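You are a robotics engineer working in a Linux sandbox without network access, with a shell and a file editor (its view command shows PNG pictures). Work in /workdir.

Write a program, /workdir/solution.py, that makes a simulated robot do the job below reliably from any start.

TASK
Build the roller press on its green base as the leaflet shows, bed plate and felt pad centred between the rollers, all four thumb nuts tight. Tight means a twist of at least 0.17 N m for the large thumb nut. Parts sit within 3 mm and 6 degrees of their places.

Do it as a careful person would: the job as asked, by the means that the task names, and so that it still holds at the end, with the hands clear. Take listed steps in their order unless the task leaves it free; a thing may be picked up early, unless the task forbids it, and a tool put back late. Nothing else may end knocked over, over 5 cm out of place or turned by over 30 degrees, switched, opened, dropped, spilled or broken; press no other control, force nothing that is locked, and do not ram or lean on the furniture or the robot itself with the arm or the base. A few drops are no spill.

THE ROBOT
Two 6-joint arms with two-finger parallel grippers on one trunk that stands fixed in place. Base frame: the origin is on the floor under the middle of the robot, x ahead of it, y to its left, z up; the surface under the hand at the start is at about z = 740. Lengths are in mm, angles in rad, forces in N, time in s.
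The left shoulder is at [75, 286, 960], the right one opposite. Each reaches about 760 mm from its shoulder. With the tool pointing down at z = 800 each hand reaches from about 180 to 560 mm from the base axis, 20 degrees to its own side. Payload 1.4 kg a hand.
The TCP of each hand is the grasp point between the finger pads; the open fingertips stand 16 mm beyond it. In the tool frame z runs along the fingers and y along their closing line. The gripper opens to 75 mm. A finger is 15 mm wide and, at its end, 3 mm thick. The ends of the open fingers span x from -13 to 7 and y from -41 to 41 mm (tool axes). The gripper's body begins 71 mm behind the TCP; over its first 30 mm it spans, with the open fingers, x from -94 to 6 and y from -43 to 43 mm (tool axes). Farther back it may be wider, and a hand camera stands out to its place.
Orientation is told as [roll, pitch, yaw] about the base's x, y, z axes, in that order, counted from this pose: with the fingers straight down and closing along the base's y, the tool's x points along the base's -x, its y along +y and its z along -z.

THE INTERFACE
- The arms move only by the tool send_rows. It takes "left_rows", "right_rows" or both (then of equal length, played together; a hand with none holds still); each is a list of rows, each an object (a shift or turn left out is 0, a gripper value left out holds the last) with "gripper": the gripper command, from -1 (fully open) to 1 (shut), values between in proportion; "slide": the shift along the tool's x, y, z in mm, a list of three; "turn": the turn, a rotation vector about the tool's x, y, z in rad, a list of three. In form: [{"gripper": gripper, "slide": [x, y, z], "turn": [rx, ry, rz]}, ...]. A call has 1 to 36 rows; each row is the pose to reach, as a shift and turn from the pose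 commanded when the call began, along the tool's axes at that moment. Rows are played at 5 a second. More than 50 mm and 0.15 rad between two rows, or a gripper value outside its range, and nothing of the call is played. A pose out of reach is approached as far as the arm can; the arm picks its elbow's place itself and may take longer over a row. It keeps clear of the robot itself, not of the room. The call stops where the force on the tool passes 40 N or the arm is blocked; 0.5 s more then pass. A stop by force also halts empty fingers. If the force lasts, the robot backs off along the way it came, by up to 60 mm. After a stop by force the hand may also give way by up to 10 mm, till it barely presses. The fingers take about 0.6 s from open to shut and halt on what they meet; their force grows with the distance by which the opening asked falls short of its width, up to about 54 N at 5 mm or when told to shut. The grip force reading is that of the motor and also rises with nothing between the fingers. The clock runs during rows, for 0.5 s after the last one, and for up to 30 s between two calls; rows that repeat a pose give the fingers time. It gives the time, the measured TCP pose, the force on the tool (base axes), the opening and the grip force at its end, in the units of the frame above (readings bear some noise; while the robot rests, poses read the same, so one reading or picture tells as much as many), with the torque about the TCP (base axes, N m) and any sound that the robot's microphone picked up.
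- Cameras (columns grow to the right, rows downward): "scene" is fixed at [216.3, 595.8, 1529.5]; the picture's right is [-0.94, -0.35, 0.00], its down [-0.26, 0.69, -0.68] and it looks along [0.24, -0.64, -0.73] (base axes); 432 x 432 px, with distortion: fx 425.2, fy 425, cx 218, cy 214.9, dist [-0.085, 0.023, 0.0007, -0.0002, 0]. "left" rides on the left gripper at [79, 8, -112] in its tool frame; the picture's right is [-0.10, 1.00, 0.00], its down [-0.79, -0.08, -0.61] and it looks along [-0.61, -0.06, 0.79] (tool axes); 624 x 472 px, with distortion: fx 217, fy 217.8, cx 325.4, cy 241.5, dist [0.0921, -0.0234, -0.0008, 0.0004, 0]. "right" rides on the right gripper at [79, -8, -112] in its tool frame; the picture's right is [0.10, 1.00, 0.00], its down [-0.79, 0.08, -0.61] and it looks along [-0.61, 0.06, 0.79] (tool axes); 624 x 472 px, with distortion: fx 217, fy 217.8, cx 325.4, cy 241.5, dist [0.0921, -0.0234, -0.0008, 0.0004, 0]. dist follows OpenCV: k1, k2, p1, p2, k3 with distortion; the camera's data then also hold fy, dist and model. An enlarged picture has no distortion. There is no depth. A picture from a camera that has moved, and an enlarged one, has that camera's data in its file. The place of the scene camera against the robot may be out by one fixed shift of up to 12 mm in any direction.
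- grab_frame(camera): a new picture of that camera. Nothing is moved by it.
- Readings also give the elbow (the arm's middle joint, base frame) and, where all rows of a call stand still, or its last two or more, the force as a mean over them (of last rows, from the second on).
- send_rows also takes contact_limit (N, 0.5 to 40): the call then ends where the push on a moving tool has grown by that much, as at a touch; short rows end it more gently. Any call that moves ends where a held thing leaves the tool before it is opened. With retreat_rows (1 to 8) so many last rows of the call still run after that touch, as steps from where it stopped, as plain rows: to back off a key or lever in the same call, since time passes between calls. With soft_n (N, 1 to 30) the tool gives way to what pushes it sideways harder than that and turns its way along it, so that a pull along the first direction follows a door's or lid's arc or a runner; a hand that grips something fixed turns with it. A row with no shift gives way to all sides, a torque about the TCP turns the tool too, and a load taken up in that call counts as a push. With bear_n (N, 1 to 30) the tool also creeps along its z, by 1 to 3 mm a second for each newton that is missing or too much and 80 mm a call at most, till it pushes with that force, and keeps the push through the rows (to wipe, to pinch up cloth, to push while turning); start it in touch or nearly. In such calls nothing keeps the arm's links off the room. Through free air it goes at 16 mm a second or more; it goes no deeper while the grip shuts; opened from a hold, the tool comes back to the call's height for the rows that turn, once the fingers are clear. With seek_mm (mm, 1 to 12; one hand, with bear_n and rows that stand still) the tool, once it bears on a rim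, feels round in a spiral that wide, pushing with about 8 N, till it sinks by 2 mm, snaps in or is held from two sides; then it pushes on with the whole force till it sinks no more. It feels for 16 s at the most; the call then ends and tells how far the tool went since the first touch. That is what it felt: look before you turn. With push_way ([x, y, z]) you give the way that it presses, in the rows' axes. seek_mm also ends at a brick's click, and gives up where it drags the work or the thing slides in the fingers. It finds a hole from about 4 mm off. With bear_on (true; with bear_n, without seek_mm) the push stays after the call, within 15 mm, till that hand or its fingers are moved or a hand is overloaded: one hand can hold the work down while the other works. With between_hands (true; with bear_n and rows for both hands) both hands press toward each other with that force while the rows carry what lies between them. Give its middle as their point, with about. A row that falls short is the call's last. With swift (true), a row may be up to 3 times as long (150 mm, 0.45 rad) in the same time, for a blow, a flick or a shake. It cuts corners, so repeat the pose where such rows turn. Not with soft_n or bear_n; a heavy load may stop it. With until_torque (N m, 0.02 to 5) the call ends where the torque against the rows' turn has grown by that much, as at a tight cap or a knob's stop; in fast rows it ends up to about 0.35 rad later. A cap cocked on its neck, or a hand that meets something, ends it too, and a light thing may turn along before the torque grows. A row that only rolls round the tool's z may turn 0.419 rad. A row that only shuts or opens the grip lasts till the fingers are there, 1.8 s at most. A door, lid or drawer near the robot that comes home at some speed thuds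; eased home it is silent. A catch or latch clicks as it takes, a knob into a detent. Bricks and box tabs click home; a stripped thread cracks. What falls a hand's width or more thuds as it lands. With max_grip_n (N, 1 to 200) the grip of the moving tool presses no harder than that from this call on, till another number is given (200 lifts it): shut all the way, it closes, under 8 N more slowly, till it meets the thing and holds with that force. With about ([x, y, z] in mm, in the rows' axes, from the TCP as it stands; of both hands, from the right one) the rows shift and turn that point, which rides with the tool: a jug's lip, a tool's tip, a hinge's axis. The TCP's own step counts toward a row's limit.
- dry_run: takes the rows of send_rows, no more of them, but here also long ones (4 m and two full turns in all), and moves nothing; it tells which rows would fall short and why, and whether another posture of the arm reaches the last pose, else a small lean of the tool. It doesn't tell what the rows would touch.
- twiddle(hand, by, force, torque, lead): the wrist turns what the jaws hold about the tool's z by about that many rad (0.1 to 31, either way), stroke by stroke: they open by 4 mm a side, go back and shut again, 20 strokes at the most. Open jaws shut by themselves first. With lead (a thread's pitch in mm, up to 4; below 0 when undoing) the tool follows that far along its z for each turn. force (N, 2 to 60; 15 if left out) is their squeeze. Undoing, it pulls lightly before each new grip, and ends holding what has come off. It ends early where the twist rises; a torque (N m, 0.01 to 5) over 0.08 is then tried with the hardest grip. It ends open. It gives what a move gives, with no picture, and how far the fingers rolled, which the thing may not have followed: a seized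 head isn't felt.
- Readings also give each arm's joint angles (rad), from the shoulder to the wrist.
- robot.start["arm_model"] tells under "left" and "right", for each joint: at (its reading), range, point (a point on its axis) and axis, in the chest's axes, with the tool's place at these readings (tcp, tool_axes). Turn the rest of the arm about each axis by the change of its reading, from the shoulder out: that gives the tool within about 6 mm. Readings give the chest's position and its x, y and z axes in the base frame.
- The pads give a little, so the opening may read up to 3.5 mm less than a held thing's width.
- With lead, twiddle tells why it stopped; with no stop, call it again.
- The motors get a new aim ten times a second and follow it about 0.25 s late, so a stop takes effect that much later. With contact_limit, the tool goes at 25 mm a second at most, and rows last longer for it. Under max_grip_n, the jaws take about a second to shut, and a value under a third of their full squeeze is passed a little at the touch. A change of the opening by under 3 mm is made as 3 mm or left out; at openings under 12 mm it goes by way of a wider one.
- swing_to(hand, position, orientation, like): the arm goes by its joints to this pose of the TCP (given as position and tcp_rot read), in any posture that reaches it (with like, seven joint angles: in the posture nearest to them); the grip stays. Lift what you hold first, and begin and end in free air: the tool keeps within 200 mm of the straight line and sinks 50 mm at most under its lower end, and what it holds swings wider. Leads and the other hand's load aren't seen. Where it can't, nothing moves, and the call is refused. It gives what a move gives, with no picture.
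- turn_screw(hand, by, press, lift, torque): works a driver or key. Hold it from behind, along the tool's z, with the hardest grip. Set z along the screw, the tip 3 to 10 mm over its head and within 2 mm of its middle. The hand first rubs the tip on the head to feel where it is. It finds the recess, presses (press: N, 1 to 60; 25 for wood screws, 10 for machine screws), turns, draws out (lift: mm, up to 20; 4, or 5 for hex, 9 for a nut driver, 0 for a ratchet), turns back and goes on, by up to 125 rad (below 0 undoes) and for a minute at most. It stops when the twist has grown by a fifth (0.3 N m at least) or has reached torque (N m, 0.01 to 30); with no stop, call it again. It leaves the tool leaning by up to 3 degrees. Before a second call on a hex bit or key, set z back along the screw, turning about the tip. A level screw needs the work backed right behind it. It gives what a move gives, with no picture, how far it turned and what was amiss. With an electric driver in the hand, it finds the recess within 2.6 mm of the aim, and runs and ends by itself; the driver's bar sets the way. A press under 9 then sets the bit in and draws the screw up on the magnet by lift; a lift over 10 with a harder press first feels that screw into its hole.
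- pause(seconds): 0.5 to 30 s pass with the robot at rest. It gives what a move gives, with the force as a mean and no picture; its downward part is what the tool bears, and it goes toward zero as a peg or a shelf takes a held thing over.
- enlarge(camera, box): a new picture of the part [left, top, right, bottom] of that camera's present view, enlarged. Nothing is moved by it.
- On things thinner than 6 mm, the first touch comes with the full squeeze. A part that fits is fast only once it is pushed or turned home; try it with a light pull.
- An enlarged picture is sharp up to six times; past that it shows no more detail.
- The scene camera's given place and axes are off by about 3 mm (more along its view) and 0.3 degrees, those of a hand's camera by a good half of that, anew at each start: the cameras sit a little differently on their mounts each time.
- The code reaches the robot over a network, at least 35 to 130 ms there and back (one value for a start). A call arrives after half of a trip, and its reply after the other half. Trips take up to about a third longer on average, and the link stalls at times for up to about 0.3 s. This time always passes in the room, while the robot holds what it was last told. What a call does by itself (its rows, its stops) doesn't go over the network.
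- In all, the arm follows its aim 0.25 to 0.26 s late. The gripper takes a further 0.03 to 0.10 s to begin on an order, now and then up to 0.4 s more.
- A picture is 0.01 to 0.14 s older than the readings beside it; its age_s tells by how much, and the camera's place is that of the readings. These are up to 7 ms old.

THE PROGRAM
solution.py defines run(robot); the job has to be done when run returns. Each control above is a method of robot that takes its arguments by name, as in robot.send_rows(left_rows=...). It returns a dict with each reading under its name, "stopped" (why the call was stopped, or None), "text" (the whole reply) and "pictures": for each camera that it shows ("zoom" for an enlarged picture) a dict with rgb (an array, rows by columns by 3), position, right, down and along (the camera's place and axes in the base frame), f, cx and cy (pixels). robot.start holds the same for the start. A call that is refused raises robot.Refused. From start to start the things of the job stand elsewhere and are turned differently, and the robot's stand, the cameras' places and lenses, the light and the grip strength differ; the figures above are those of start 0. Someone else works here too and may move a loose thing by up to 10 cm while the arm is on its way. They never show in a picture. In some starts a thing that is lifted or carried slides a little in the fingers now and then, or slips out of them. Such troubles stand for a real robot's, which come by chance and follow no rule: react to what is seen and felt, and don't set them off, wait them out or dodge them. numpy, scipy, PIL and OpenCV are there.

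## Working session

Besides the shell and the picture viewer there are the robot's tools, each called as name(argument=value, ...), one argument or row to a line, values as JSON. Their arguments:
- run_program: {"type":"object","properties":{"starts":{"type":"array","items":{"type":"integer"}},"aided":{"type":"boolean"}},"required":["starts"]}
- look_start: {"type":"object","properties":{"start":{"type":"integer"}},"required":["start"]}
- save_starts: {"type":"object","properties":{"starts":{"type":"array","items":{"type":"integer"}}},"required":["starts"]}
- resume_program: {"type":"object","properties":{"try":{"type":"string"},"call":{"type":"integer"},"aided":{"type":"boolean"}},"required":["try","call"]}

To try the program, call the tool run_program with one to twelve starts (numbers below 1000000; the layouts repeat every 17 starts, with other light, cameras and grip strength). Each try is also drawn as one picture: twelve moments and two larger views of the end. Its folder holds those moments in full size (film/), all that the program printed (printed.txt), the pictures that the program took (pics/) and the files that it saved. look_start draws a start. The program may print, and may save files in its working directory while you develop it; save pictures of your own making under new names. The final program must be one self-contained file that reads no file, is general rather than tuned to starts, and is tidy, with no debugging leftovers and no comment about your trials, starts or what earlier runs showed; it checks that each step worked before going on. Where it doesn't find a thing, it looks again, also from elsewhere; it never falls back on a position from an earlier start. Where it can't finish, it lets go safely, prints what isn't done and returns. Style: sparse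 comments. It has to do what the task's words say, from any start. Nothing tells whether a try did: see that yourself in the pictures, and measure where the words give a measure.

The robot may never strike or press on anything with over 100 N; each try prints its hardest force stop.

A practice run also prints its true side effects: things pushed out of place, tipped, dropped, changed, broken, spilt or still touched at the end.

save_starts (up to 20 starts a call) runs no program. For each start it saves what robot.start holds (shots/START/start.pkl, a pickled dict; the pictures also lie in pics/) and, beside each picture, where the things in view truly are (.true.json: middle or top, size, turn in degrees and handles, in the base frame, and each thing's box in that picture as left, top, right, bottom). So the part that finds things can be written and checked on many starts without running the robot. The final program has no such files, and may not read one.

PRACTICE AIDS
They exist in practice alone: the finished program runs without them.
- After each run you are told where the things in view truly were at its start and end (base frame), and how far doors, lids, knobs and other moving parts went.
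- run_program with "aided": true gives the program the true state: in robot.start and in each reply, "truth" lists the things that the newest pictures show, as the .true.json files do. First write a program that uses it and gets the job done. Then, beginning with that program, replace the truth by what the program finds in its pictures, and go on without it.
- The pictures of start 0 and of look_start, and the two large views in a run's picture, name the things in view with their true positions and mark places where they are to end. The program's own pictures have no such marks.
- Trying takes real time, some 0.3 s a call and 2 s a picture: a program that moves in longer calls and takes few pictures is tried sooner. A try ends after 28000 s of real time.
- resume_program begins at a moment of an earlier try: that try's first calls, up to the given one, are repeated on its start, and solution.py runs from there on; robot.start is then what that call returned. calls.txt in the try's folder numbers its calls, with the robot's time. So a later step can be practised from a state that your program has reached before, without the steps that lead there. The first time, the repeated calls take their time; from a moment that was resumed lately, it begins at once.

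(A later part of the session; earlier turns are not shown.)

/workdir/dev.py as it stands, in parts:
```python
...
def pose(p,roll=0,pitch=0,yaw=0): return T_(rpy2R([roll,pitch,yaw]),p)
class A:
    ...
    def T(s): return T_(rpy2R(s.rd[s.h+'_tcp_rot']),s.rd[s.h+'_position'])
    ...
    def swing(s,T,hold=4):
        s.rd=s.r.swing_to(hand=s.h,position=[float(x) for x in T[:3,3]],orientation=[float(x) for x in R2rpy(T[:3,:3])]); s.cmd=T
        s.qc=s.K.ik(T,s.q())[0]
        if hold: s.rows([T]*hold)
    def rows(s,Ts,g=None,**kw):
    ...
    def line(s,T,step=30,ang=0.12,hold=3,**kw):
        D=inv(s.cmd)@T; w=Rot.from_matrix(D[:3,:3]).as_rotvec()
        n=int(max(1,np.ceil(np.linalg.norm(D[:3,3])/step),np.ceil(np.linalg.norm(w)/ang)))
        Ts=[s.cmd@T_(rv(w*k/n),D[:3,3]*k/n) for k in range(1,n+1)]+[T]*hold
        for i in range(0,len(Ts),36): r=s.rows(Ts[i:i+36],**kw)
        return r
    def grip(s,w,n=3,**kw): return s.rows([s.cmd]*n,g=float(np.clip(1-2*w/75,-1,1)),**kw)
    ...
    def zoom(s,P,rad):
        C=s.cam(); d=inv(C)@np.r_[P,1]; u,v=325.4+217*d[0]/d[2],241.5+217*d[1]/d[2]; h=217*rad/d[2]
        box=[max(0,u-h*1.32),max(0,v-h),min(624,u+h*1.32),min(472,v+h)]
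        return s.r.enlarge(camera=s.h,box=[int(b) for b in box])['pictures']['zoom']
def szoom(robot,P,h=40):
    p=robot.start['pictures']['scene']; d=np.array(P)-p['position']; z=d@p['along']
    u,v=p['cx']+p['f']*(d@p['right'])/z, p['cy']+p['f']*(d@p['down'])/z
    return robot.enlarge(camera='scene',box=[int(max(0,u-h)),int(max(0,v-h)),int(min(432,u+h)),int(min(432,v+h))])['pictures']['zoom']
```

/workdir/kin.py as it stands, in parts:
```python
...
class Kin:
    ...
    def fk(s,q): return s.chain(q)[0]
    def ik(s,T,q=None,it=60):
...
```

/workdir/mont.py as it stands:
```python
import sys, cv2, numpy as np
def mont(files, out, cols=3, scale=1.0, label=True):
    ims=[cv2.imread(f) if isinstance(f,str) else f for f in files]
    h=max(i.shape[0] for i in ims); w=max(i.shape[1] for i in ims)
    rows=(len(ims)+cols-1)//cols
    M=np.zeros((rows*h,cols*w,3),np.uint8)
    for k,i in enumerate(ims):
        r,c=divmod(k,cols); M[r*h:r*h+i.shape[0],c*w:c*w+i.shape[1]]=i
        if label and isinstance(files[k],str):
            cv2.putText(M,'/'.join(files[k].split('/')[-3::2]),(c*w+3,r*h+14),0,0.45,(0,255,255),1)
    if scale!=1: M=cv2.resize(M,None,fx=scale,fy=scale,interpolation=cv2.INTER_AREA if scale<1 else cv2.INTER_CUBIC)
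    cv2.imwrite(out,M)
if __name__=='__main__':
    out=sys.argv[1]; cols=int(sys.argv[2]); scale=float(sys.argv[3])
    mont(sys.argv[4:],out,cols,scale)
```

```bash
cd /workdir; d=$(ls -d runs/* | tail -1); cat $d/printed.txt; python3 mont.py tmp/m.png 3 1 $(ls $d/pics/*zoom.png | awk 'NR%3==2');  python3 mont.py tmp/m2.png 3 1 $(ls $d/pics/*zoom.png | awk 'NR%3==1')
```

```text
1 [ 1.6 -3.9 -0.3  6.5  7.5  7.2] [ 1. -4. -1.  8.  7.  7.] [-0.1  0.3 -0. ] [1.63, -0.77, 1.4]
2 [ 3.9 -2.7  1.1  7.8  8.6  9.3] [ 4. -3.  1.  8.  9.  9.] [-0.   0.2 -0.1] [-0.62, 0.21, 0.71]
3 [ 5.7 -2.7 14.8  8.1  9.   8.7] [ 6. -4. 15.  8.  9.  9.] [-0.1 -0.   0.3] [1.48, -0.72, 1.54]
4 [ 4.9 -1.3 13.9  9.6  9.5  9.7] [ 4. -3. 17.  8.  9.  9.] [-0.3  0.5 -0.4] [-0.45, 0.27, 0.91]
5 [ 7.3  4.8 15.7 16.6 11.6 11.6] [ 6.  4. 17. 16. 10. 11.] [-0.1  0.4 -0.2] [-1.89, 1.03, 0.55]
6 [ 7.6  5.8 18.7 16.7 10.1 11.8] [ 8.  4. 20. 16. 10. 13.] [-0.2 -0.1  0.2] [0.42, -0.07, 1.7]
7 [ 7.6  8.3 20.1 17.5 14.1 13.6] [ 8.  8. 20. 18. 14. 13.] [-0.2 -0.  -0.1] [-0.99, 0.77, 1.08]
8 [ 9.  10.6 22.6 23.9 24.  24.4] [10. 10. 24. 23. 24. 25.] [-0.3 -0.2 -0.3] [-0.13, 0.85, 1.76]
9 [11.5 21.4 26.9 34.7 25.6 30.3] [11. 22. 27. 35. 26. 30.] [-0.   0.4 -0.4] [-0.73, 1.16, 1.03]
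10 [14.8 24.5 26.5 35.7 32.1 35.4] [15. 24. 27. 35. 31. 35.] [-0.1 -0.1 -0.1] [-0.42, 1.04, 1.25]
11 [14.9 24.9 32.6 36.3 30.6 35.4] [15. 24. 33. 35. 31. 35.] [0.2 0.1 0. ] [0.44, 0.48, 1.86]
12 [18.3 30.4 36.2 38.8 36.7 41.4] [18. 31. 36. 39. 37. 42.] [-0.   0.2 -0.3] [-0.07, 0.73, 1.59]
13 [18.  33.5 40.3 45.4 41.7 46.9] [18. 32. 41. 44. 42. 47.] [0.2 0.1 0.2] [-0.64, 0.9, 1.54]
14 [21.4 40.  39.2 51.7 46.2 45.2] [22. 39. 41. 51. 47. 47.] [-0.4  0.1 -0.3] [-0.27, 0.79, 1.26]
15 [24.6 43.  44.8 55.  51.4 54.1] [25. 41. 46. 55. 52. 54.] [-0.3  0.1  0.3] [-0.11, 0.76, 1.3]
14 [24.  43.  44.5 55.4 51.3 53.5] [24. 41. 46. 55. 52. 53.] [-0.2  0.3  0.2] [-0.82, 0.6, 0.92]
13 [23.9 42.3 45.  54.5 51.3 53.4] [24. 41. 46. 55. 51. 53.] [-0.4  0.2  0.1] [-1.25, 0.83, 0.74]
12 [23.6 40.5 46.8 52.5 50.8 51.1] [24. 41. 46. 53. 51. 53.] [-0.  -0.1 -0.2] [-0.43, 0.11, 0.48]
11 [20.3 40.6 45.7 53.5 48.6 49.9] [22. 39. 46. 53. 51. 51.] [-0.  -0.2  0.3] [-1.97, 0.71, -0.78]
10 [21.2 41.9 43.4 49.7 48.4 50.9] [22. 39. 45. 49. 51. 53.] [-0.2  0.2  0.5] [-1.84, 0.36, -0.59]
9 [19.6 40.8 44.5 44.6 45.7 42.4] [20. 39. 45. 44. 45. 44.] [-0.1 -0.2  0.3] [-1.27, 0.06, -0.85]
8 [19.1 39.9 45.3 38.7 45.2 42. ] [20. 39. 45. 39. 45. 42.] [-0.1 -0.2  0.2] [-1.13, 0.36, -1.21]
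7 [17.1 40.3 44.2 37.8 38.5 39.1] [18. 39. 45. 37. 40. 40.] [-0.1 -0.   0.1] [-1.69, 0.22, -1.53]
6 [16.6 38.3 42.7 29.7 34.  35.8] [17. 39. 41. 30. 35. 37.] [ 0.3 -0.1 -0. ] [-1.2, -0.43, -1.64]
5 [13.6 38.2 39.5 28.3 27.5 30. ] [13. 38. 40. 28. 28. 30.] [ 0.   0.4 -0.2] [-0.46, -0.53, -2.03]
4 [14.  37.2 34.7 23.  27.7 25.6] [13. 38. 33. 25. 28. 26.] [ 0.1  0.5 -0.1] [-0.12, -0.44, -1.95]
3 [13.1 34.5 30.7 20.2 21.8 21. ] [13. 34. 31. 20. 21. 21.] [-0.1  0.  -0.1] [0.25, -0.85, -2.14]
2 [11.9 34.5 20.3 20.6 21.5 15.1] [11. 34. 22. 20. 21. 14.] [-0.2  0.5 -0.5] [0.11, -0.58, -2.19]
1 [ 7.7 27.  21.4  9.7 13.4  9.6] [ 8. 27. 22.  9. 14. 11.] [-0.1  0.1 -0.4] [0.92, -1.05, -1.78]
0 [ 7.  25.9 14.8 10.3 11.7  6.1] [ 8. 25. 15.  9. 12.  7.] [ 0.1 -0.4  0.1] [0.09, -0.58, -2.18]
-1 [ 4.5 21.6 11.7  8.4  6.6  6. ] [ 4. 22. 12.  8.  7.  6.] [ 0.   0.4 -0.4] [0.23, -0.61, -2.17]
-2 [ 3.6 18.   6.8  1.1  3.  -0.3] [ 4. 17.  8. -1.  3. -0.] [ 0.1 -0.1 -0.1] [0.56, -0.64, -2.27]
-3 [-1.5 11.4  5.4 -4.  -5.5 -6.7] [-1. 11.  5. -3. -5. -5.] [-0.2 -0.   0. ] [0.38, -1.0, -1.91]
-4 [-1.1  9.3  3.1 -6.8 -4.5 -7. ] [-1.  8.  5. -8. -5. -8.] [-0.2  0.1 -0.2] [0.29, -0.45, -2.28]
-5 [ -2.3   4.3   0.1 -12.4  -8.7 -11.5] [ -3.   4.  -1. -12.  -7. -10.] [0.3 0.5 0.2] [-0.07, -0.62, -2.21]
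-6 [ -2.7   1.7  -8.4 -20.2 -10.1 -13.9] [ -3.   1.  -9. -20. -11. -14.] [0.1 0.1 0.2] [1.13, -1.15, -1.9]
-7 [ -4.7   0.8 -17.9 -20.6 -12.8 -17.2] [ -4.  -1. -18. -20. -12. -17.] [-0.2 -0.   0.5] [0.18, -0.88, -2.28]
-8 [ -7.7  -5.9 -18.3 -22.9 -18.5 -23.4] [ -8.  -6. -18. -22. -18. -24.] [-0.2  0.4 -0.3] [0.73, -1.29, -1.79]
-9 [ -9.7  -5.4 -25.3 -22.8 -22.1 -27.8] [ -9.  -8. -23. -24. -23. -28.] [-0.5 -0.2  0.2] [-0.13, -0.88, -2.54]
-10 [-12.9 -15.1 -23.7 -35.2 -27.6 -33.4] [-13. -15. -25. -34. -28. -33.] [0.  0.  0.1] [0.6, -1.14, -1.77]
-11 [-14.5 -14.5 -31.7 -34.4 -31.6 -35.4] [-15. -15. -30. -34. -32. -35.] [-0.5  0.4 -0.5] [-0.17, -0.23, -2.25]
-10 [-15.6 -16.8 -31.  -35.7 -31.7 -34.4] [-15. -16. -32. -36. -32. -35.] [ 0.2 -0.3 -0.2] [2.38, -1.84, -0.54]
-9 [-14.7 -16.5 -30.9 -35.1 -31.9 -35.4] [-15. -16. -30. -34. -32. -35.] [-0.5  0.4 -0.7] [2.5, -1.01, -0.5]
-8 [-14.9 -16.6 -30.  -35.9 -32.  -35.6] [-15. -16. -30. -34. -32. -35.] [-0.5  0.3 -0.5] [1.99, -1.29, -0.44]
-7 [-13.3 -15.1 -31.7 -33.9 -31.1 -34.3] [-13. -16. -30. -34. -30. -33.] [-0.4  0.3 -0.3] [2.28, -1.12, 0.4]
-6 [-11.  -16.  -29.5 -35.4 -29.1 -34. ] [-11. -16. -30. -34. -30. -33.] [-0.3 -0.  -0.1] [3.26, -1.4, 1.39]
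-5 [-11.3 -14.8 -22.2 -35.2 -26.6 -26.3] [-11. -16. -22. -36. -26. -26.] [0.1 0.  0.3] [2.86, -0.9, 0.76]
-4 [ -8.9 -14.1 -16.3 -30.9 -24.9 -26.6] [ -9. -15. -15. -33. -25. -26.] [ 0.1  0.  -0.1] [2.73, -0.55, 0.83]
-3 [ -9.  -13.8 -15.6 -17.2 -21.8 -18.9] [ -8. -15. -15. -19. -21. -19.] [ 0.2 -0.2  0.1] [0.51, 0.16, 0.0]
-2 [ -8.3 -14.6 -10.2 -19.  -20.5 -16.5] [ -8. -15. -11. -19. -21. -17.] [ 0.1 -0.1  0.2] [2.05, 0.12, 1.32]
-1 [ -7.5 -14.3  -9.7 -18.5 -15.  -13. ] [ -8. -15. -11. -17. -16. -14.] [0.  0.2 0.4] [0.96, 0.04, 1.2]
0 [ -6.9 -13.9  -7.7 -14.1 -12.7  -9. ] [ -8. -15.  -8. -13. -12. -10.] [0.  0.7 0.3] [0.33, 0.33, 1.05]
1 [ -5.2 -12.8  -0.8  -6.5  -9.3  -5.2] [ -4. -15.  -1.  -8.  -9.  -5.] [ 0.2 -0.5  0.8] [-0.08, 0.84, 0.93]
step
Traceback (most recent call last):
  File "solution.py", line 15, in run
    a.rows([a.K.fk(q0+d)]); print(a.rd['clock'],np.round((a.q()-q0-d)*1000))
    ~~~~~~^^^^^^^^^^^^^^^^
  File "/workdir/dev.py", line 24, in rows
    s.rd=s.r.send_rows(**{s.h+'_rows':rows},**kw); s.cmd=Ts[-1]; s.qc=s.K.ik(s.cmd,s.q())[0]
         ~~~~~~~~~~~~~^^^^^^^^^^^^^^^^^^^^^^^^^^^
Refused: row 1 steps farther than a row can; nothing movedls: cannot access 'runs/006_start6/pics/*zoom.png': No such file or directory
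Traceback (most recent call last):
  File "/workdir/mont.py", line 15, in <module>
    mont(sys.argv[4:],out,cols,scale)
    ~~~~^^^^^^^^^^^^^^^^^^^^^^^^^^^^^
  File "/workdir/mont.py", line 4, in mont
    h=max(i.shape[0] for i in ims); w=max(i.shape[1] for i in ims)
ValueError: max() iterable argument is empty
ls: cannot access 'runs/006_start6/pics/*zoom.png': No such file or directory
Traceback (most recent call last):
  File "/workdir/mont.py", line 15, in <module>
    mont(sys.argv[4:],out,cols,scale)
    ~~~~^^^^^^^^^^^^^^^^^^^^^^^^^^^^^
  File "/workdir/mont.py", line 4, in mont
    h=max(i.shape[0] for i in ims); w=max(i.shape[1] for i in ims)
ValueError: max() iterable argument is empty
```

View /workdir/tmp/m.png

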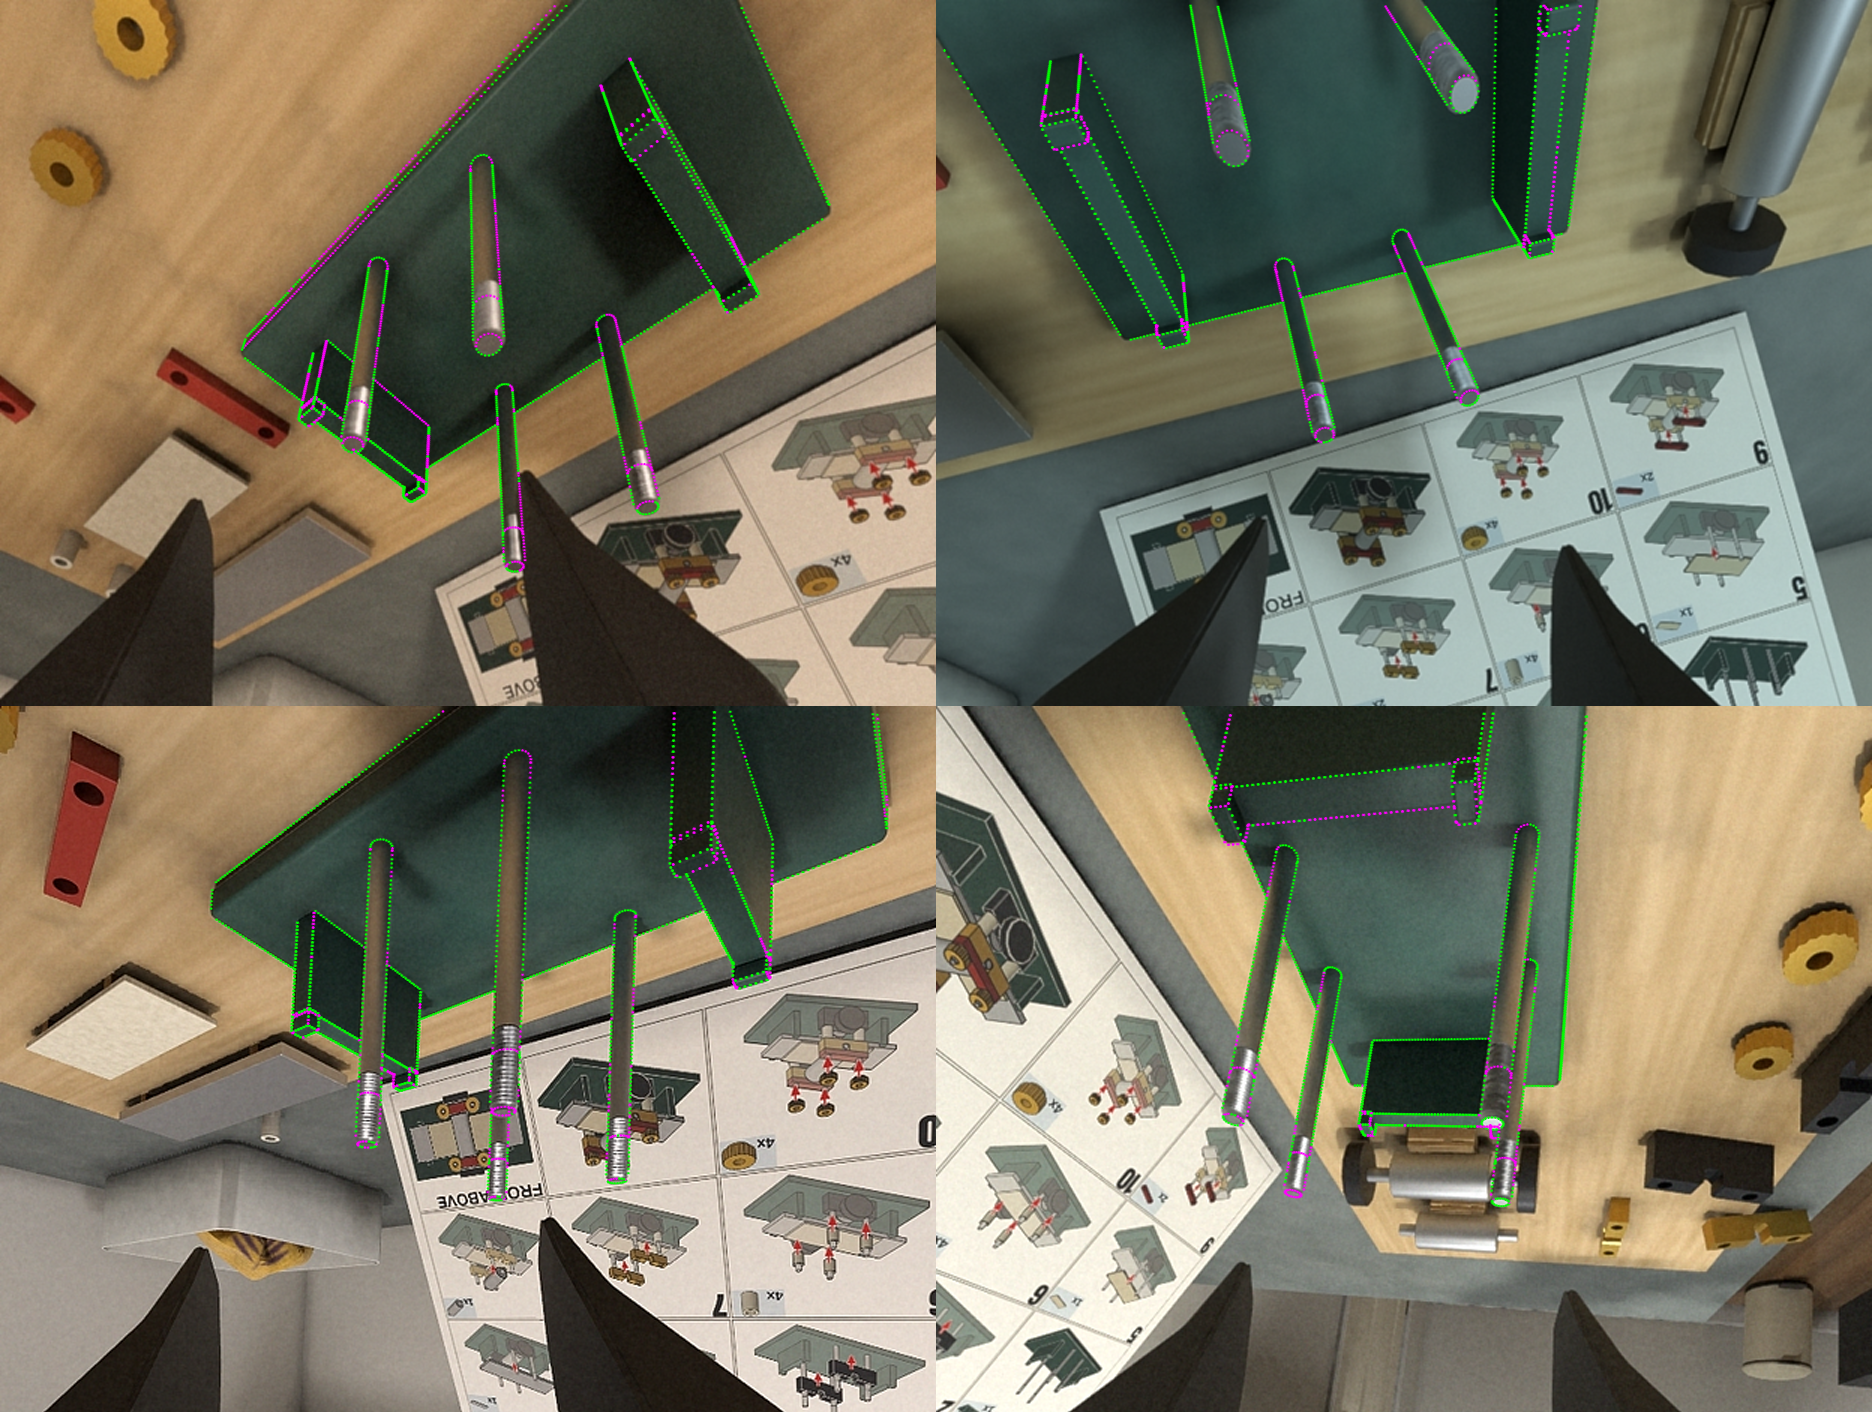

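View /workdir/tmp/m2.png

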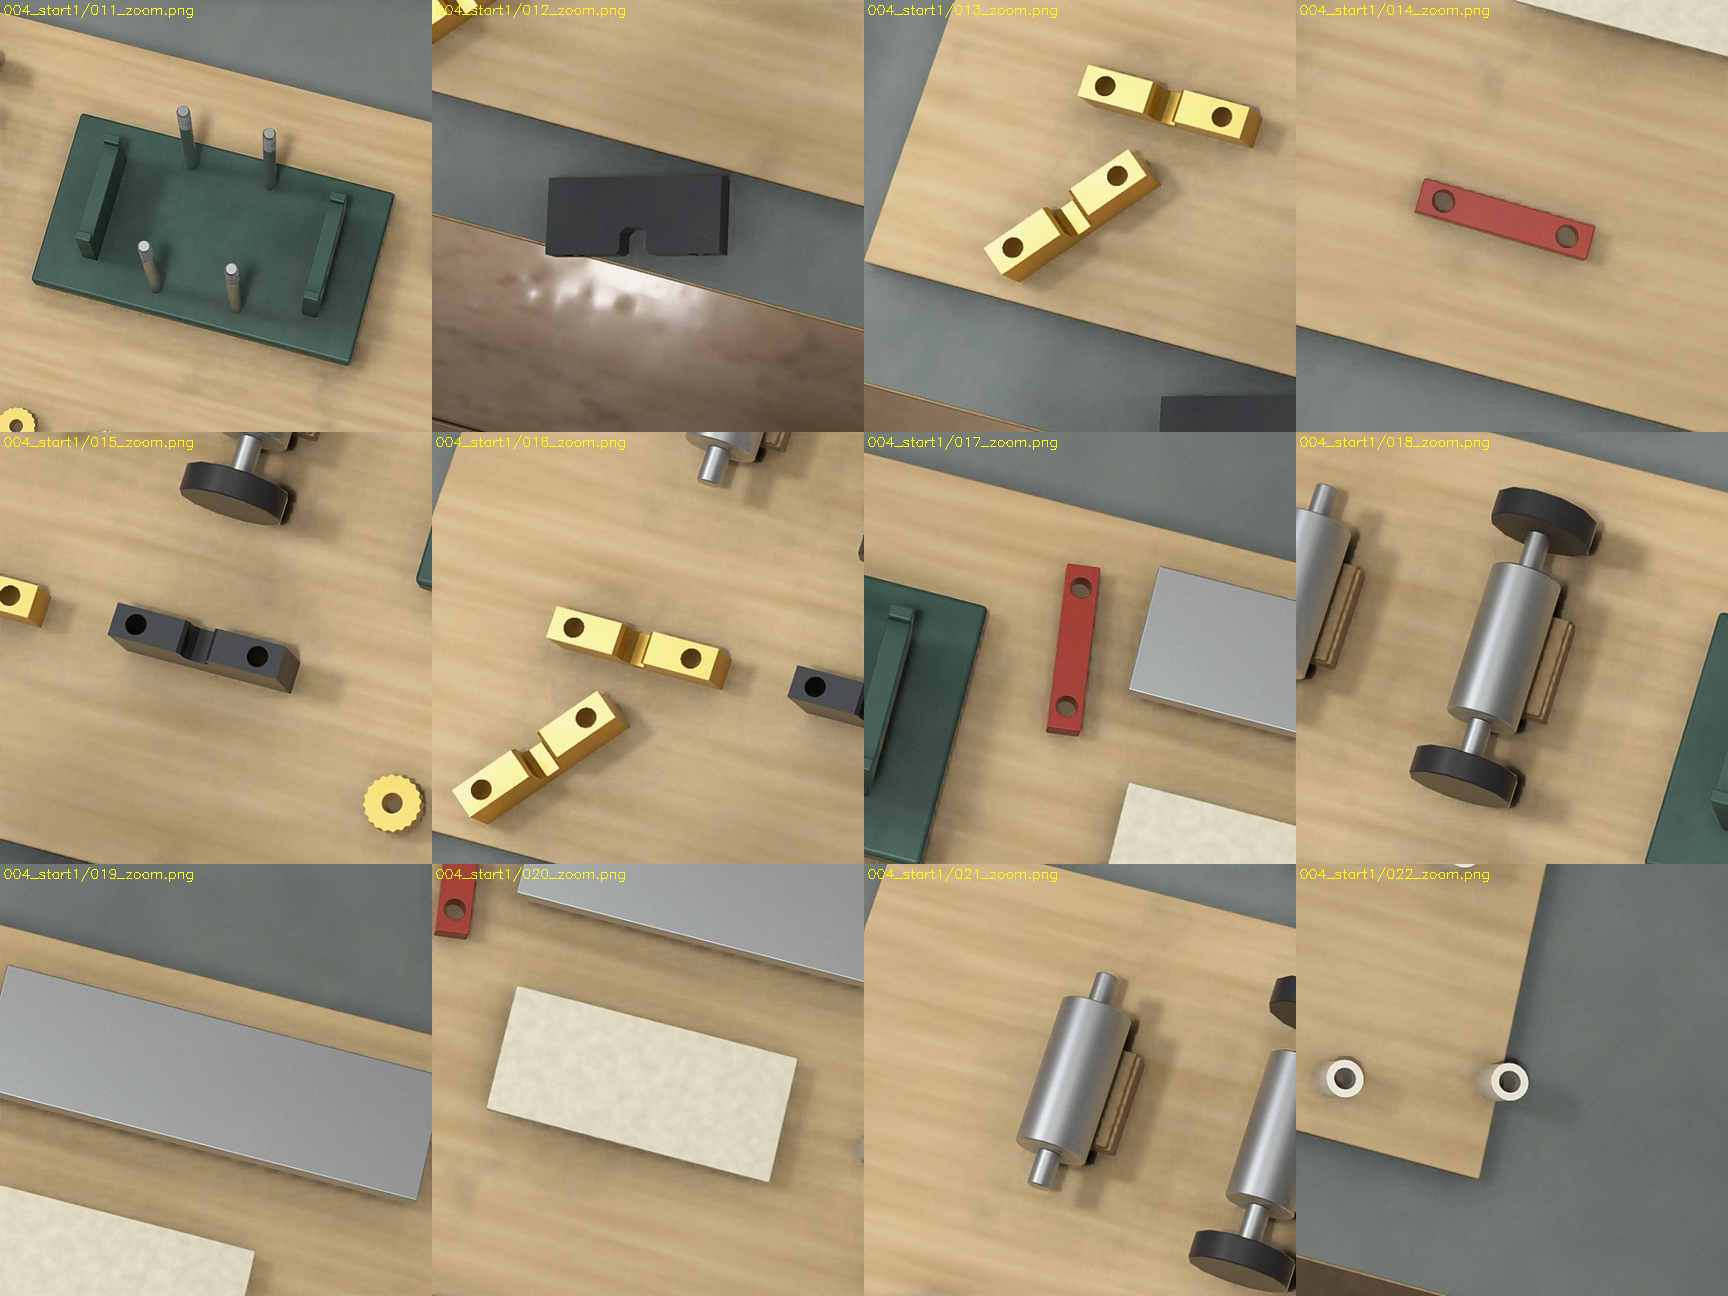

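```bash
cd /workdir; cat > solution.py <<'EOF'
import sys,time; sys.path.insert(0,'/workdir')
from dev import *
def run(robot):
    arms={h:A(robot,h) for h in ('left','right')}
    a,b=arms['left'],arms['right']
    b.swing(pose([250,-450,1000]))
    a.swing(pose([430,150,930],0,-0.3,-0.5))
    q0=a.qc.copy(); log={}
    for name,sc,ks in (('wrist',np.array([0,0,0,1,1,0])*0.001,list(range(1,41))+list(range(39,-1,-1))),('big',np.array([1,1,1,0,0,0])*0.0015,list(range(1,41)))):
        L=[]
        for k in ks:
            a.rows([a.K.fk(q0+k*sc)]); L.append((k,(a.q()-q0)*1000,a.T()[:3,3]))
        log[name]=L
    a.line(a.K.fk(q0),hold=6); qs=a.q(); L=[]
    for amp in (12,14,16,18,20,24,28,-12,-14,-16,-18,-20,-24,-28):
        for rep in range(3):
            qs=a.q(); a.rows([a.K.fk(qs+amp*0.001*np.array([.6,1.5,1.2,1,1,1])),a.K.fk(qs)]); L.append((amp,(a.q()-qs)*1000))
    log['pulse']=L
    pickle.dump(log,open('log.pkl','wb'))
    data=[]
    for yaw,pitch,g in [(0,0,75),(-0.8,0,75),(-1.57,0,75),(-2.3,0,75),(0.8,0,75),(0,-0.8,75),(-1.57,-0.8,75),(-1.57,0,14),(0,0,14)]:
        a.swing(pose([330,80,900],0,pitch,yaw)); a.grip(g)
        if not data: b.swing(pose([380,-130,900],0,-0.9,1.57))
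        P=(a.T()@[-20,0,-70,1])[:3]
        data.append(dict(T=a.T(),q=a.q(),g=g,s=szoom(robot,P,60),r=b.zoom(P,130),l=robot.enlarge(camera='left',box=[120,160,530,470])['pictures']['zoom']))
    pickle.dump((robot.start,data),open('data.pkl','wb'))
EOF
cat > plot.py <<'EOF'
import cv2,numpy as np
def plot(series,w=600,h=400):
    im=np.full((h,w,3),255,np.uint8); A=np.concatenate([np.array(s) for s in series]); lo,hi=A.min(0),A.max(0)+1e-9
    f=lambda p:(int(30+(p[0]-lo[0])/(hi[0]-lo[0])*(w-40)),int(h-20-(p[1]-lo[1])/(hi[1]-lo[1])*(h-30)))
    for s,c in zip(series,[(255,0,0),(0,150,0),(0,0,255),(200,0,200),(0,150,200),(0,0,0)]*3):
        for p,q in zip(s[:-1],s[1:]): cv2.line(im,f(p),f(q),c,1,cv2.LINE_AA); cv2.circle(im,f(q),2,c,-1)
    cv2.putText(im,f'x {lo[0]:.1f}..{hi[0]:.1f} y {lo[1]:.2f}..{hi[1]:.2f}',(30,14),0,.45,(0,0,0)); return im
EOF
```

```text
(no output)
```

run_program(
  starts=[6],
  aided=true,
)

```text
start 6: the program ran to its end; ended at 186 s after 223 calls; force stops 0; side effects: none; picture: runs/007_start6/film.png
truly, at the start (base frame, mm): green press base middle [455.0, 140.0, 808.0], turned -90.0 degrees; black saddle middle [217.0, 198.0, 747.0], turned 92.0 degrees; brass saddle middle [295.0, 430.0, 759.0], turned -90.0 degrees; red bar middle [302.0, -67.0, 754.0], turned -104.0 degrees; black saddle middle [347.0, 320.0, 765.0], turned -90.0 degrees; brass saddle middle [358.0, 467.0, 759.0], turned 127.0 degrees; red bar middle [590.0, -6.0, 745.0], turned -69.0 degrees; drive roller middle [470.0, 326.0, 773.0], turned -90.0 degrees; press bed plate middle [520.0, -125.0, 761.0], turned -90.0 degrees; hard felt pad middle [428.0, -100.0, 759.0], turned -90.0 degrees; plain steel roller middle [470.0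, 419.0, 773.0], turned -90.0 degrees; white spacer middle [272.0, -280.0, 747.0], turned -174.0 degrees; white spacer middle [378.0, -188.0, 761.0], turned -152.0 degrees; white spacer middle [316.0, -207.0, 761.0], turned 6.0 degrees; white spacer middle [341.0, -112.0, 761.0], turned -124.0 degrees; large thumb nut middle [305.0, 227.0, 756.0], turned -90.0 degrees
truly, at the end (base frame, mm): green press base middle [455.0, 140.0, 808.0], turned -90.0 degrees; black saddle middle [217.0, 198.0, 747.0], turned 92.0 degrees; brass saddle middle [295.0, 430.0, 759.0], turned -90.0 degrees; red bar middle [302.0, -67.0, 754.0], turned -104.0 degrees; black saddle middle [347.0, 320.0, 765.0], turned -90.0 degrees; brass saddle middle [358.0, 467.0, 759.0], turned 127.0 degrees; red bar middle [590.0, -6.0, 745.0], turned -69.0 degrees; drive roller middle [470.0, 326.0, 773.0], turned -90.0 degrees; press bed plate middle [520.0, -125.0, 761.0], turned -90.0 degrees; hard felt pad middle [428.0, -100.0, 759.0], turned -90.0 degrees; plain steel roller middle [470.0, 419.0, 773.0], turned -90.0 degrees; white spacer middle [272.0, -280.0, 747.0], turned -174.0 degrees; white spacer middle [378.0, -188.0, 761.0], turned -152.0 degrees; white spacer middle [316.0, -207.0, 761.0], turned 6.0 degrees; white spacer middle [341.0, -112.0, 761.0], turned -124.0 degrees; large thumb nut middle [305.0, 227.0, 756.0], turned -90.0 degrees
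```

```bash
cd /workdir; rm -f tmp/m.png tmp/m2.png; d=$(ls -d runs/* | tail -1); cat $d/printed.txt; python3 - <<EOF
import pickle,glob
from plot import *
from mont import mont
np.set_printoptions(precision=0,suppress=True)
L=pickle.load(open('$d/log.pkl','rb'))
ims=[plot([[(k,q[j]) for k,q,p in L['wrist']] for j in (3,4)]),plot([[(k*1.5,q[j]) for k,q,p in L['big']] for j in (0,1,2)])]
for a,q in L['pulse']: print(a,q,end='; ')
f=sorted(glob.glob('$d/pics/*zoom.png'))
mont(ims+[f[i] for i in (1,4,7,13,16,19,22)],'tmp/m.png',3,0.9)
EOF
```

```text
12 [0. 0. 2. 4. 2. 0.]; 12 [2. 0. 7. 0. 0. 2.]; 12 [ 0.  0.  5.  0.  0. -2.]; 14 [0. 2. 2. 2. 0. 0.]; 14 [0. 0. 7. 1. 0. 2.]; 14 [ 0.  0.  1.  0.  0. -2.]; 16 [ 0. -2. 13.  0.  0.  0.]; 16 [0. 2. 8. 0. 0. 2.]; 16 [ 0.  0. 18.  2.  0. -2.]; 18 [ 0.  0. 17. -2.  0.  2.]; 18 [ 2.  0. 18.  0.  1.  0.]; 18 [ 0.  0. 15.  0.  2.  0.]; 20 [ 0.  0. 13.  4.  0.  0.]; 20 [ 0.  0. 19.  2.  2.  0.]; 20 [ 0.  1. 10.  3.  3.  0.]; 24 [ 0.  0. 20.  7.  4.  2.]; 24 [ 0.  0.  5. 10.  2.  0.]; 24 [ 0.  0. 12.  6.  3.  0.]; 28 [ 2.  2. 14.  5.  5.  3.]; 28 [0. 2. 7. 7. 4. 4.]; 28 [ 0.  3. 10. 10.  7.  2.]; -12 [-2.  0.  0. -1.  0. -7.]; -12 [-4.  0.  0. -2.  0.  0.]; -12 [-3.  0.  0. -2.  0. -9.]; -14 [-3.  0.  0. -2.  0. -5.]; -14 [-4.  0.  7. -5.  0. -6.]; -14 [-2.  0.  0. -3.  0. -5.]; -16 [-1. -1.  2. -4.  0. -5.]; -16 [-4.  0.  2. -3.  0. -5.]; -16 [-2.  0.  0.  0.  0. -4.]; -18 [-3.  0.  2. -2.  0. -7.]; -18 [-2.  0.  0. -5.  0. -7.]; -18 [-2.  0.  1. -2. -2. -5.]; -20 [-5.  0.  0. -2. -2. -9.]; -20 [-5. -2.  0. -3.  0. -9.]; -20 [-4.  0.  2. -2. -1. -6.]; -24 [ -5.  -4.   2. -10.   0.  -7.]; -24 [ -5.  -1.  -2.  -6.  -4. -11.]; -24 [ -5.  -2.   4. -12.  -2.  -9.]; -28 [ -9. -11.   5. -12.  -5. -10.]; -28 [-11. -10.   3.  -9.  -3. -12.]; -28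 [ -5. -10.   2.  -5.  -2.  -9.]; 
```

View /workdir/tmp/m.png

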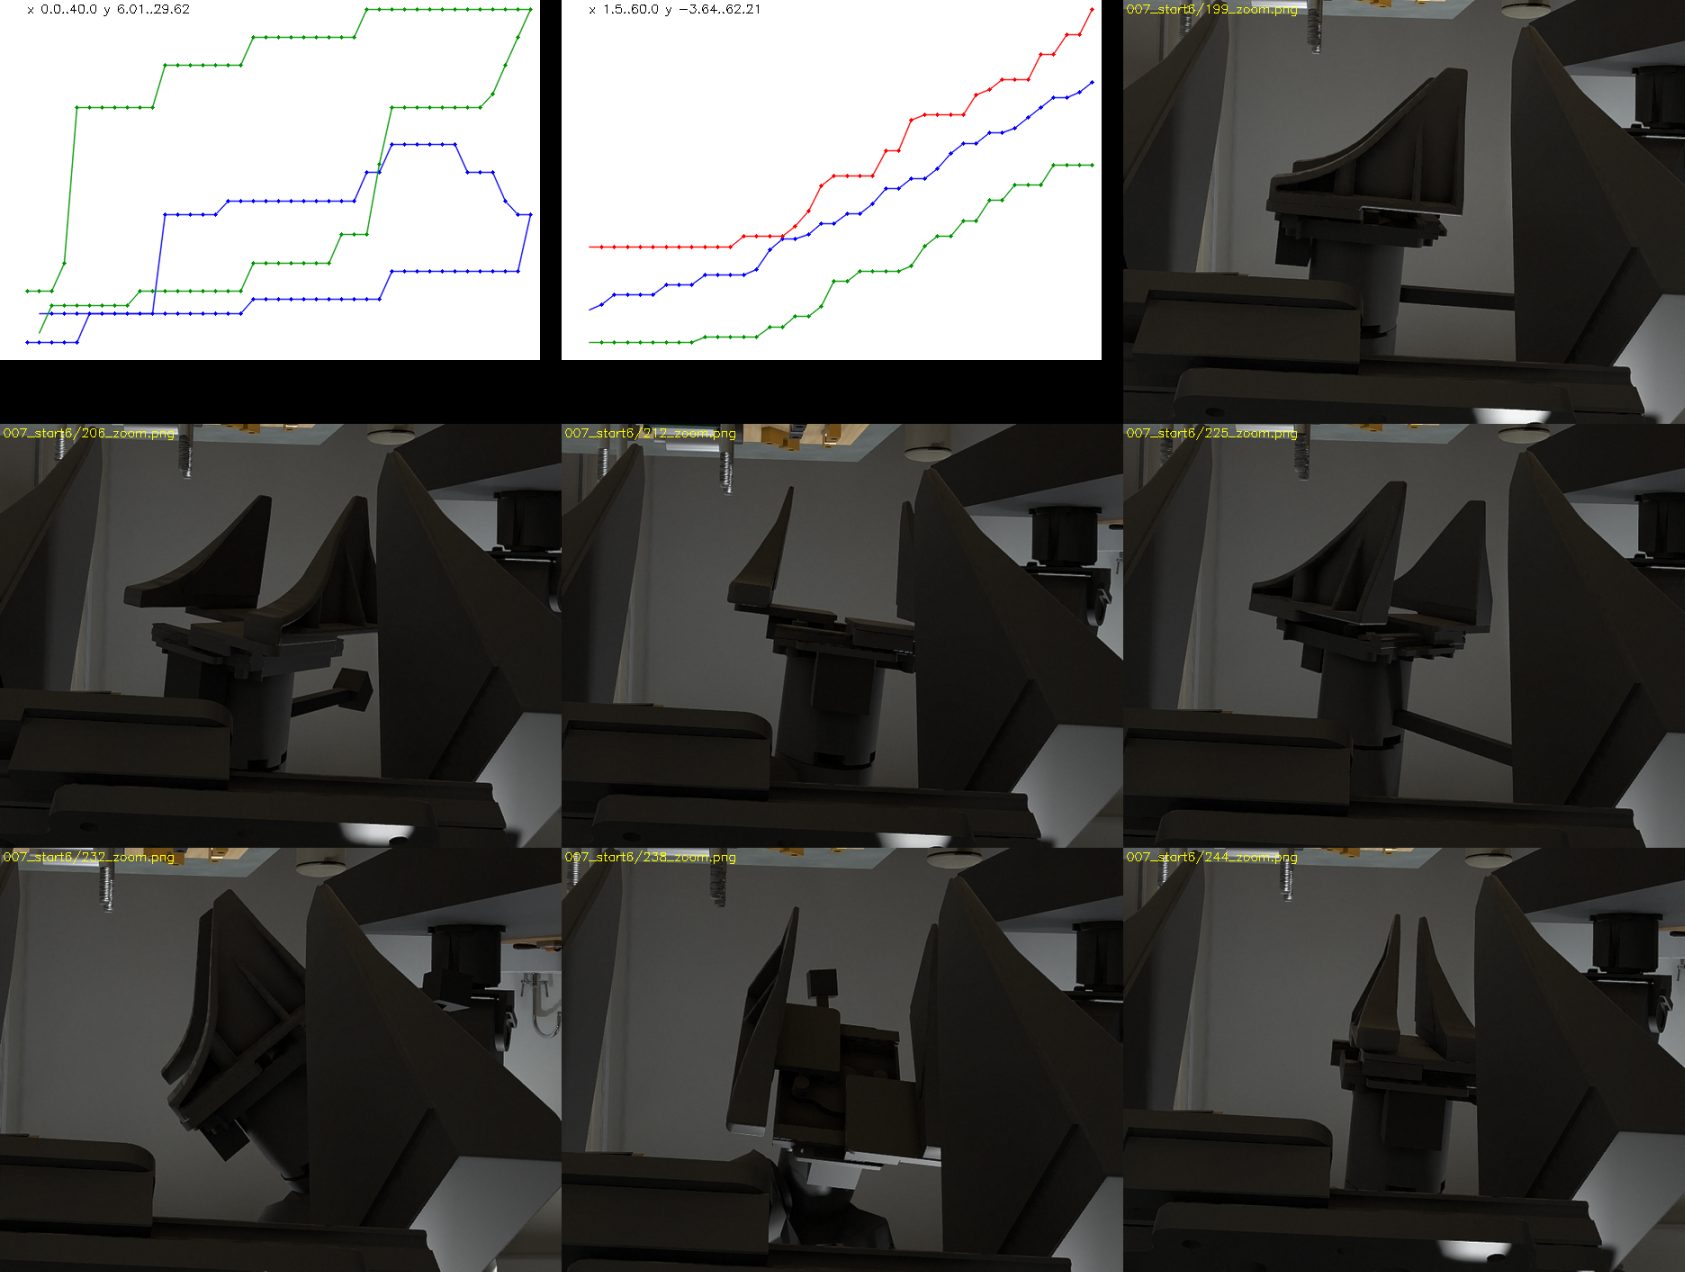

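```bash
cd /workdir; cat > solution.py <<'EOF'
import sys,time; sys.path.insert(0,'/workdir')
from dev import *
def run(robot):
    a=A(robot,'left')
    B=np.array([t for t in robot.start['truth'] if 'base' in t['name']][0]['centre'])
    a.swing(pose([B[0],B[1]+115,930],0,-0.2,0)); a.grip(0)
    a.line(pose([B[0],B[1]+115,795],0,-0.2,0),step=15)
    for y in range(105,-15,-10):
        r=a.line(pose([B[0],B[1]+y,795],0,-0.2,0),step=5)
        print(y,a.T()[:3,3]-B,r['left_mean force'] if 'left_mean force' in r else r['left_wrist_force'],r['stopped'])
        if r['stopped']: break
    a.line(pose([B[0],B[1]+y+35,795],0,-0.2,0),step=15)
    a.line(pose([B[0],B[1]+y+35,930],0,-0.2,0),step=15)
    print([t for t in robot.grab_frame(camera='scene')['truth'] if 'base' in t['name']])
EOF
```

```text
(no output)
```

run_program(
  starts=[1],
  aided=true,
)

```text
start 1: the program ran to its end; ended at 31 s after 19 calls; force stops 0; side effects: none; picture: runs/008_start1/film.png
truly, at the start (base frame, mm): green press base middle [505.0, 40.0, 808.0], turned -90.0 degrees; black saddle middle [272.0, 258.0, 747.0], turned -74.0 degrees; brass saddle middle [341.0, 355.0, 759.0], turned 141.0 degrees; red bar middle [363.0, -158.0, 754.0], turned 89.0 degrees; black saddle middle [397.0, 220.0, 765.0], turned -90.0 degrees; brass saddle middle [397.0, 330.0, 759.0], turned -90.0 degrees; red bar middle [556.0, -104.0, 754.0], turned 7.0 degrees; drive roller middle [520.0, 226.0, 773.0], turned -90.0 degrees; press bed plate middle [570.0, -225.0, 761.0], turned -90.0 degrees; hard felt pad middle [478.0, -200.0, 759.0], turned -90.0 degrees; plain steel roller middle [520.0, 319.0, 773.0], turned -90.0 degrees; white spacer middle [340.0, -357.0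, 761.0], turned 93.0 degrees; white spacer middle [428.0, -319.0, 761.0], turned 179.0 degrees; white spacer middle [324.0, -292.0, 761.0], turned -180.0 degrees; white spacer middle [478.0, -301.0, 761.0], turned 66.0 degrees; large thumb nut middle [355.0, 127.0, 756.0], turned -90.0 degrees
truly, at the end (base frame, mm): green press base middle [505.0, 39.0, 808.0], turned -90.0 degrees; black saddle middle [272.0, 258.0, 747.0], turned -74.0 degrees; brass saddle middle [341.0, 355.0, 759.0], turned 141.0 degrees; red bar middle [363.0, -158.0, 754.0], turned 89.0 degrees; black saddle middle [397.0, 220.0, 765.0], turned -90.0 degrees; brass saddle middle [397.0, 330.0, 759.0], turned -90.0 degrees; red bar middle [556.0, -104.0, 754.0], turned 7.0 degrees; drive roller middle [520.0, 226.0, 773.0], turned -90.0 degrees; press bed plate middle [570.0, -225.0, 761.0], turned -90.0 degrees; hard felt pad middle [478.0, -200.0, 759.0], turned -90.0 degrees; plain steel roller middle [520.0, 319.0, 773.0], turned -90.0 degrees; white spacer middle [340.0, -357.0, 761.0], turned 93.0 degrees; white spacer middle [428.0, -319.0, 761.0], turned 179.0 degrees; white spacer middle [324.0, -292.0, 761.0], turned -180.0 degrees; white spacer middle [478.0, -301.0, 761.0], turned 66.0 degrees; large thumb nut middle [355.0, 127.0, 756.0], turned -90.0 degrees
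105 [  1.4 106.8  -6.6] [-6.12, 2.69, 0.4] None
95 [ 2.6 95.4 -5.4] [-6.71, 2.92, 0.28] None
85 [ 2.2 85.8 -6.2] [-6.7, 3.25, 0.12] None
75 [ 3.2 77.8 -5.2] [-6.88, 3.38, 0.3] None
65 [ 2.6 76.7 -4.9] [-6.72, 5.37, 1.29] None
55 [ 2.5 76.  -5. ] [-6.97, 7.17, 1.08] None
45 [ 2.3 75.5 -4.9] [-7.14, 8.3, 1.31] None
35 [ 2.1 74.6 -4.7] [-6.68, 9.98, 1.88] None
25 [ 2.2 74.1 -4.6] [-7.79, 11.96, 2.18] None
15 [ 1.7 73.5 -4.6] [-7.53, 13.89, 2.09] None
5 [ 1.5 72.9 -4.3] [-7.93, 15.33, 1.71] None
-5 [ 1.3 72.1 -4.5] [-8.12, 17.09, 2.26] None
[{'name': 'green press base', 'centre': [505.0, 39.0, 808.0], 'size': [210.0, 116.0, 118.0], 'yaw': -90.0, 'tilt': 0, 'foot_top_z': [749.0, 867.0]}]
```

```bash
cd /workdir; cat > solution.py <<'EOF'
import sys,time; sys.path.insert(0,'/workdir')
from dev import *
def run(robot):
    a=A(robot,'left')
    B=np.array([t for t in robot.start['truth'] if 'base' in t['name']][0]['centre'])
    a.swing(pose([B[0],B[1]+115,930],0,-0.2,0)); a.grip(0)
    a.line(pose([B[0],B[1]+115,792],0,-0.2,0),step=15)
    a.line(pose([B[0],B[1]+80,792],0,-0.2,0),step=5)
    y=80
    for k in range(26):
        y=max(y-5,a.T()[1,3]-B[1]-16)
        qd=a.K.ik(pose([B[0],B[1]+y,795],0,-0.2,0),a.q())[0]
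        qc=a.qc+0.9*(qd-a.q())
        r=a.line(a.K.fk(qc),step=8,hold=2)
        print(round(y),a.T()[:3,3]-B,a.qc-a.q(),r['left_mean force'] if 'left_mean force' in r else r['left_wrist_force'],r['stopped'])
        if r['stopped'] or y<0: break
    T=a.T(); T[1,3]+=15
    a.line(T,step=15); T=T.copy(); T[2,3]=930
    a.line(T,step=15)
    print([t for t in robot.grab_frame(camera='scene')['truth'] if 'base' in t['name']])
EOF
```

```text
(no output)
```

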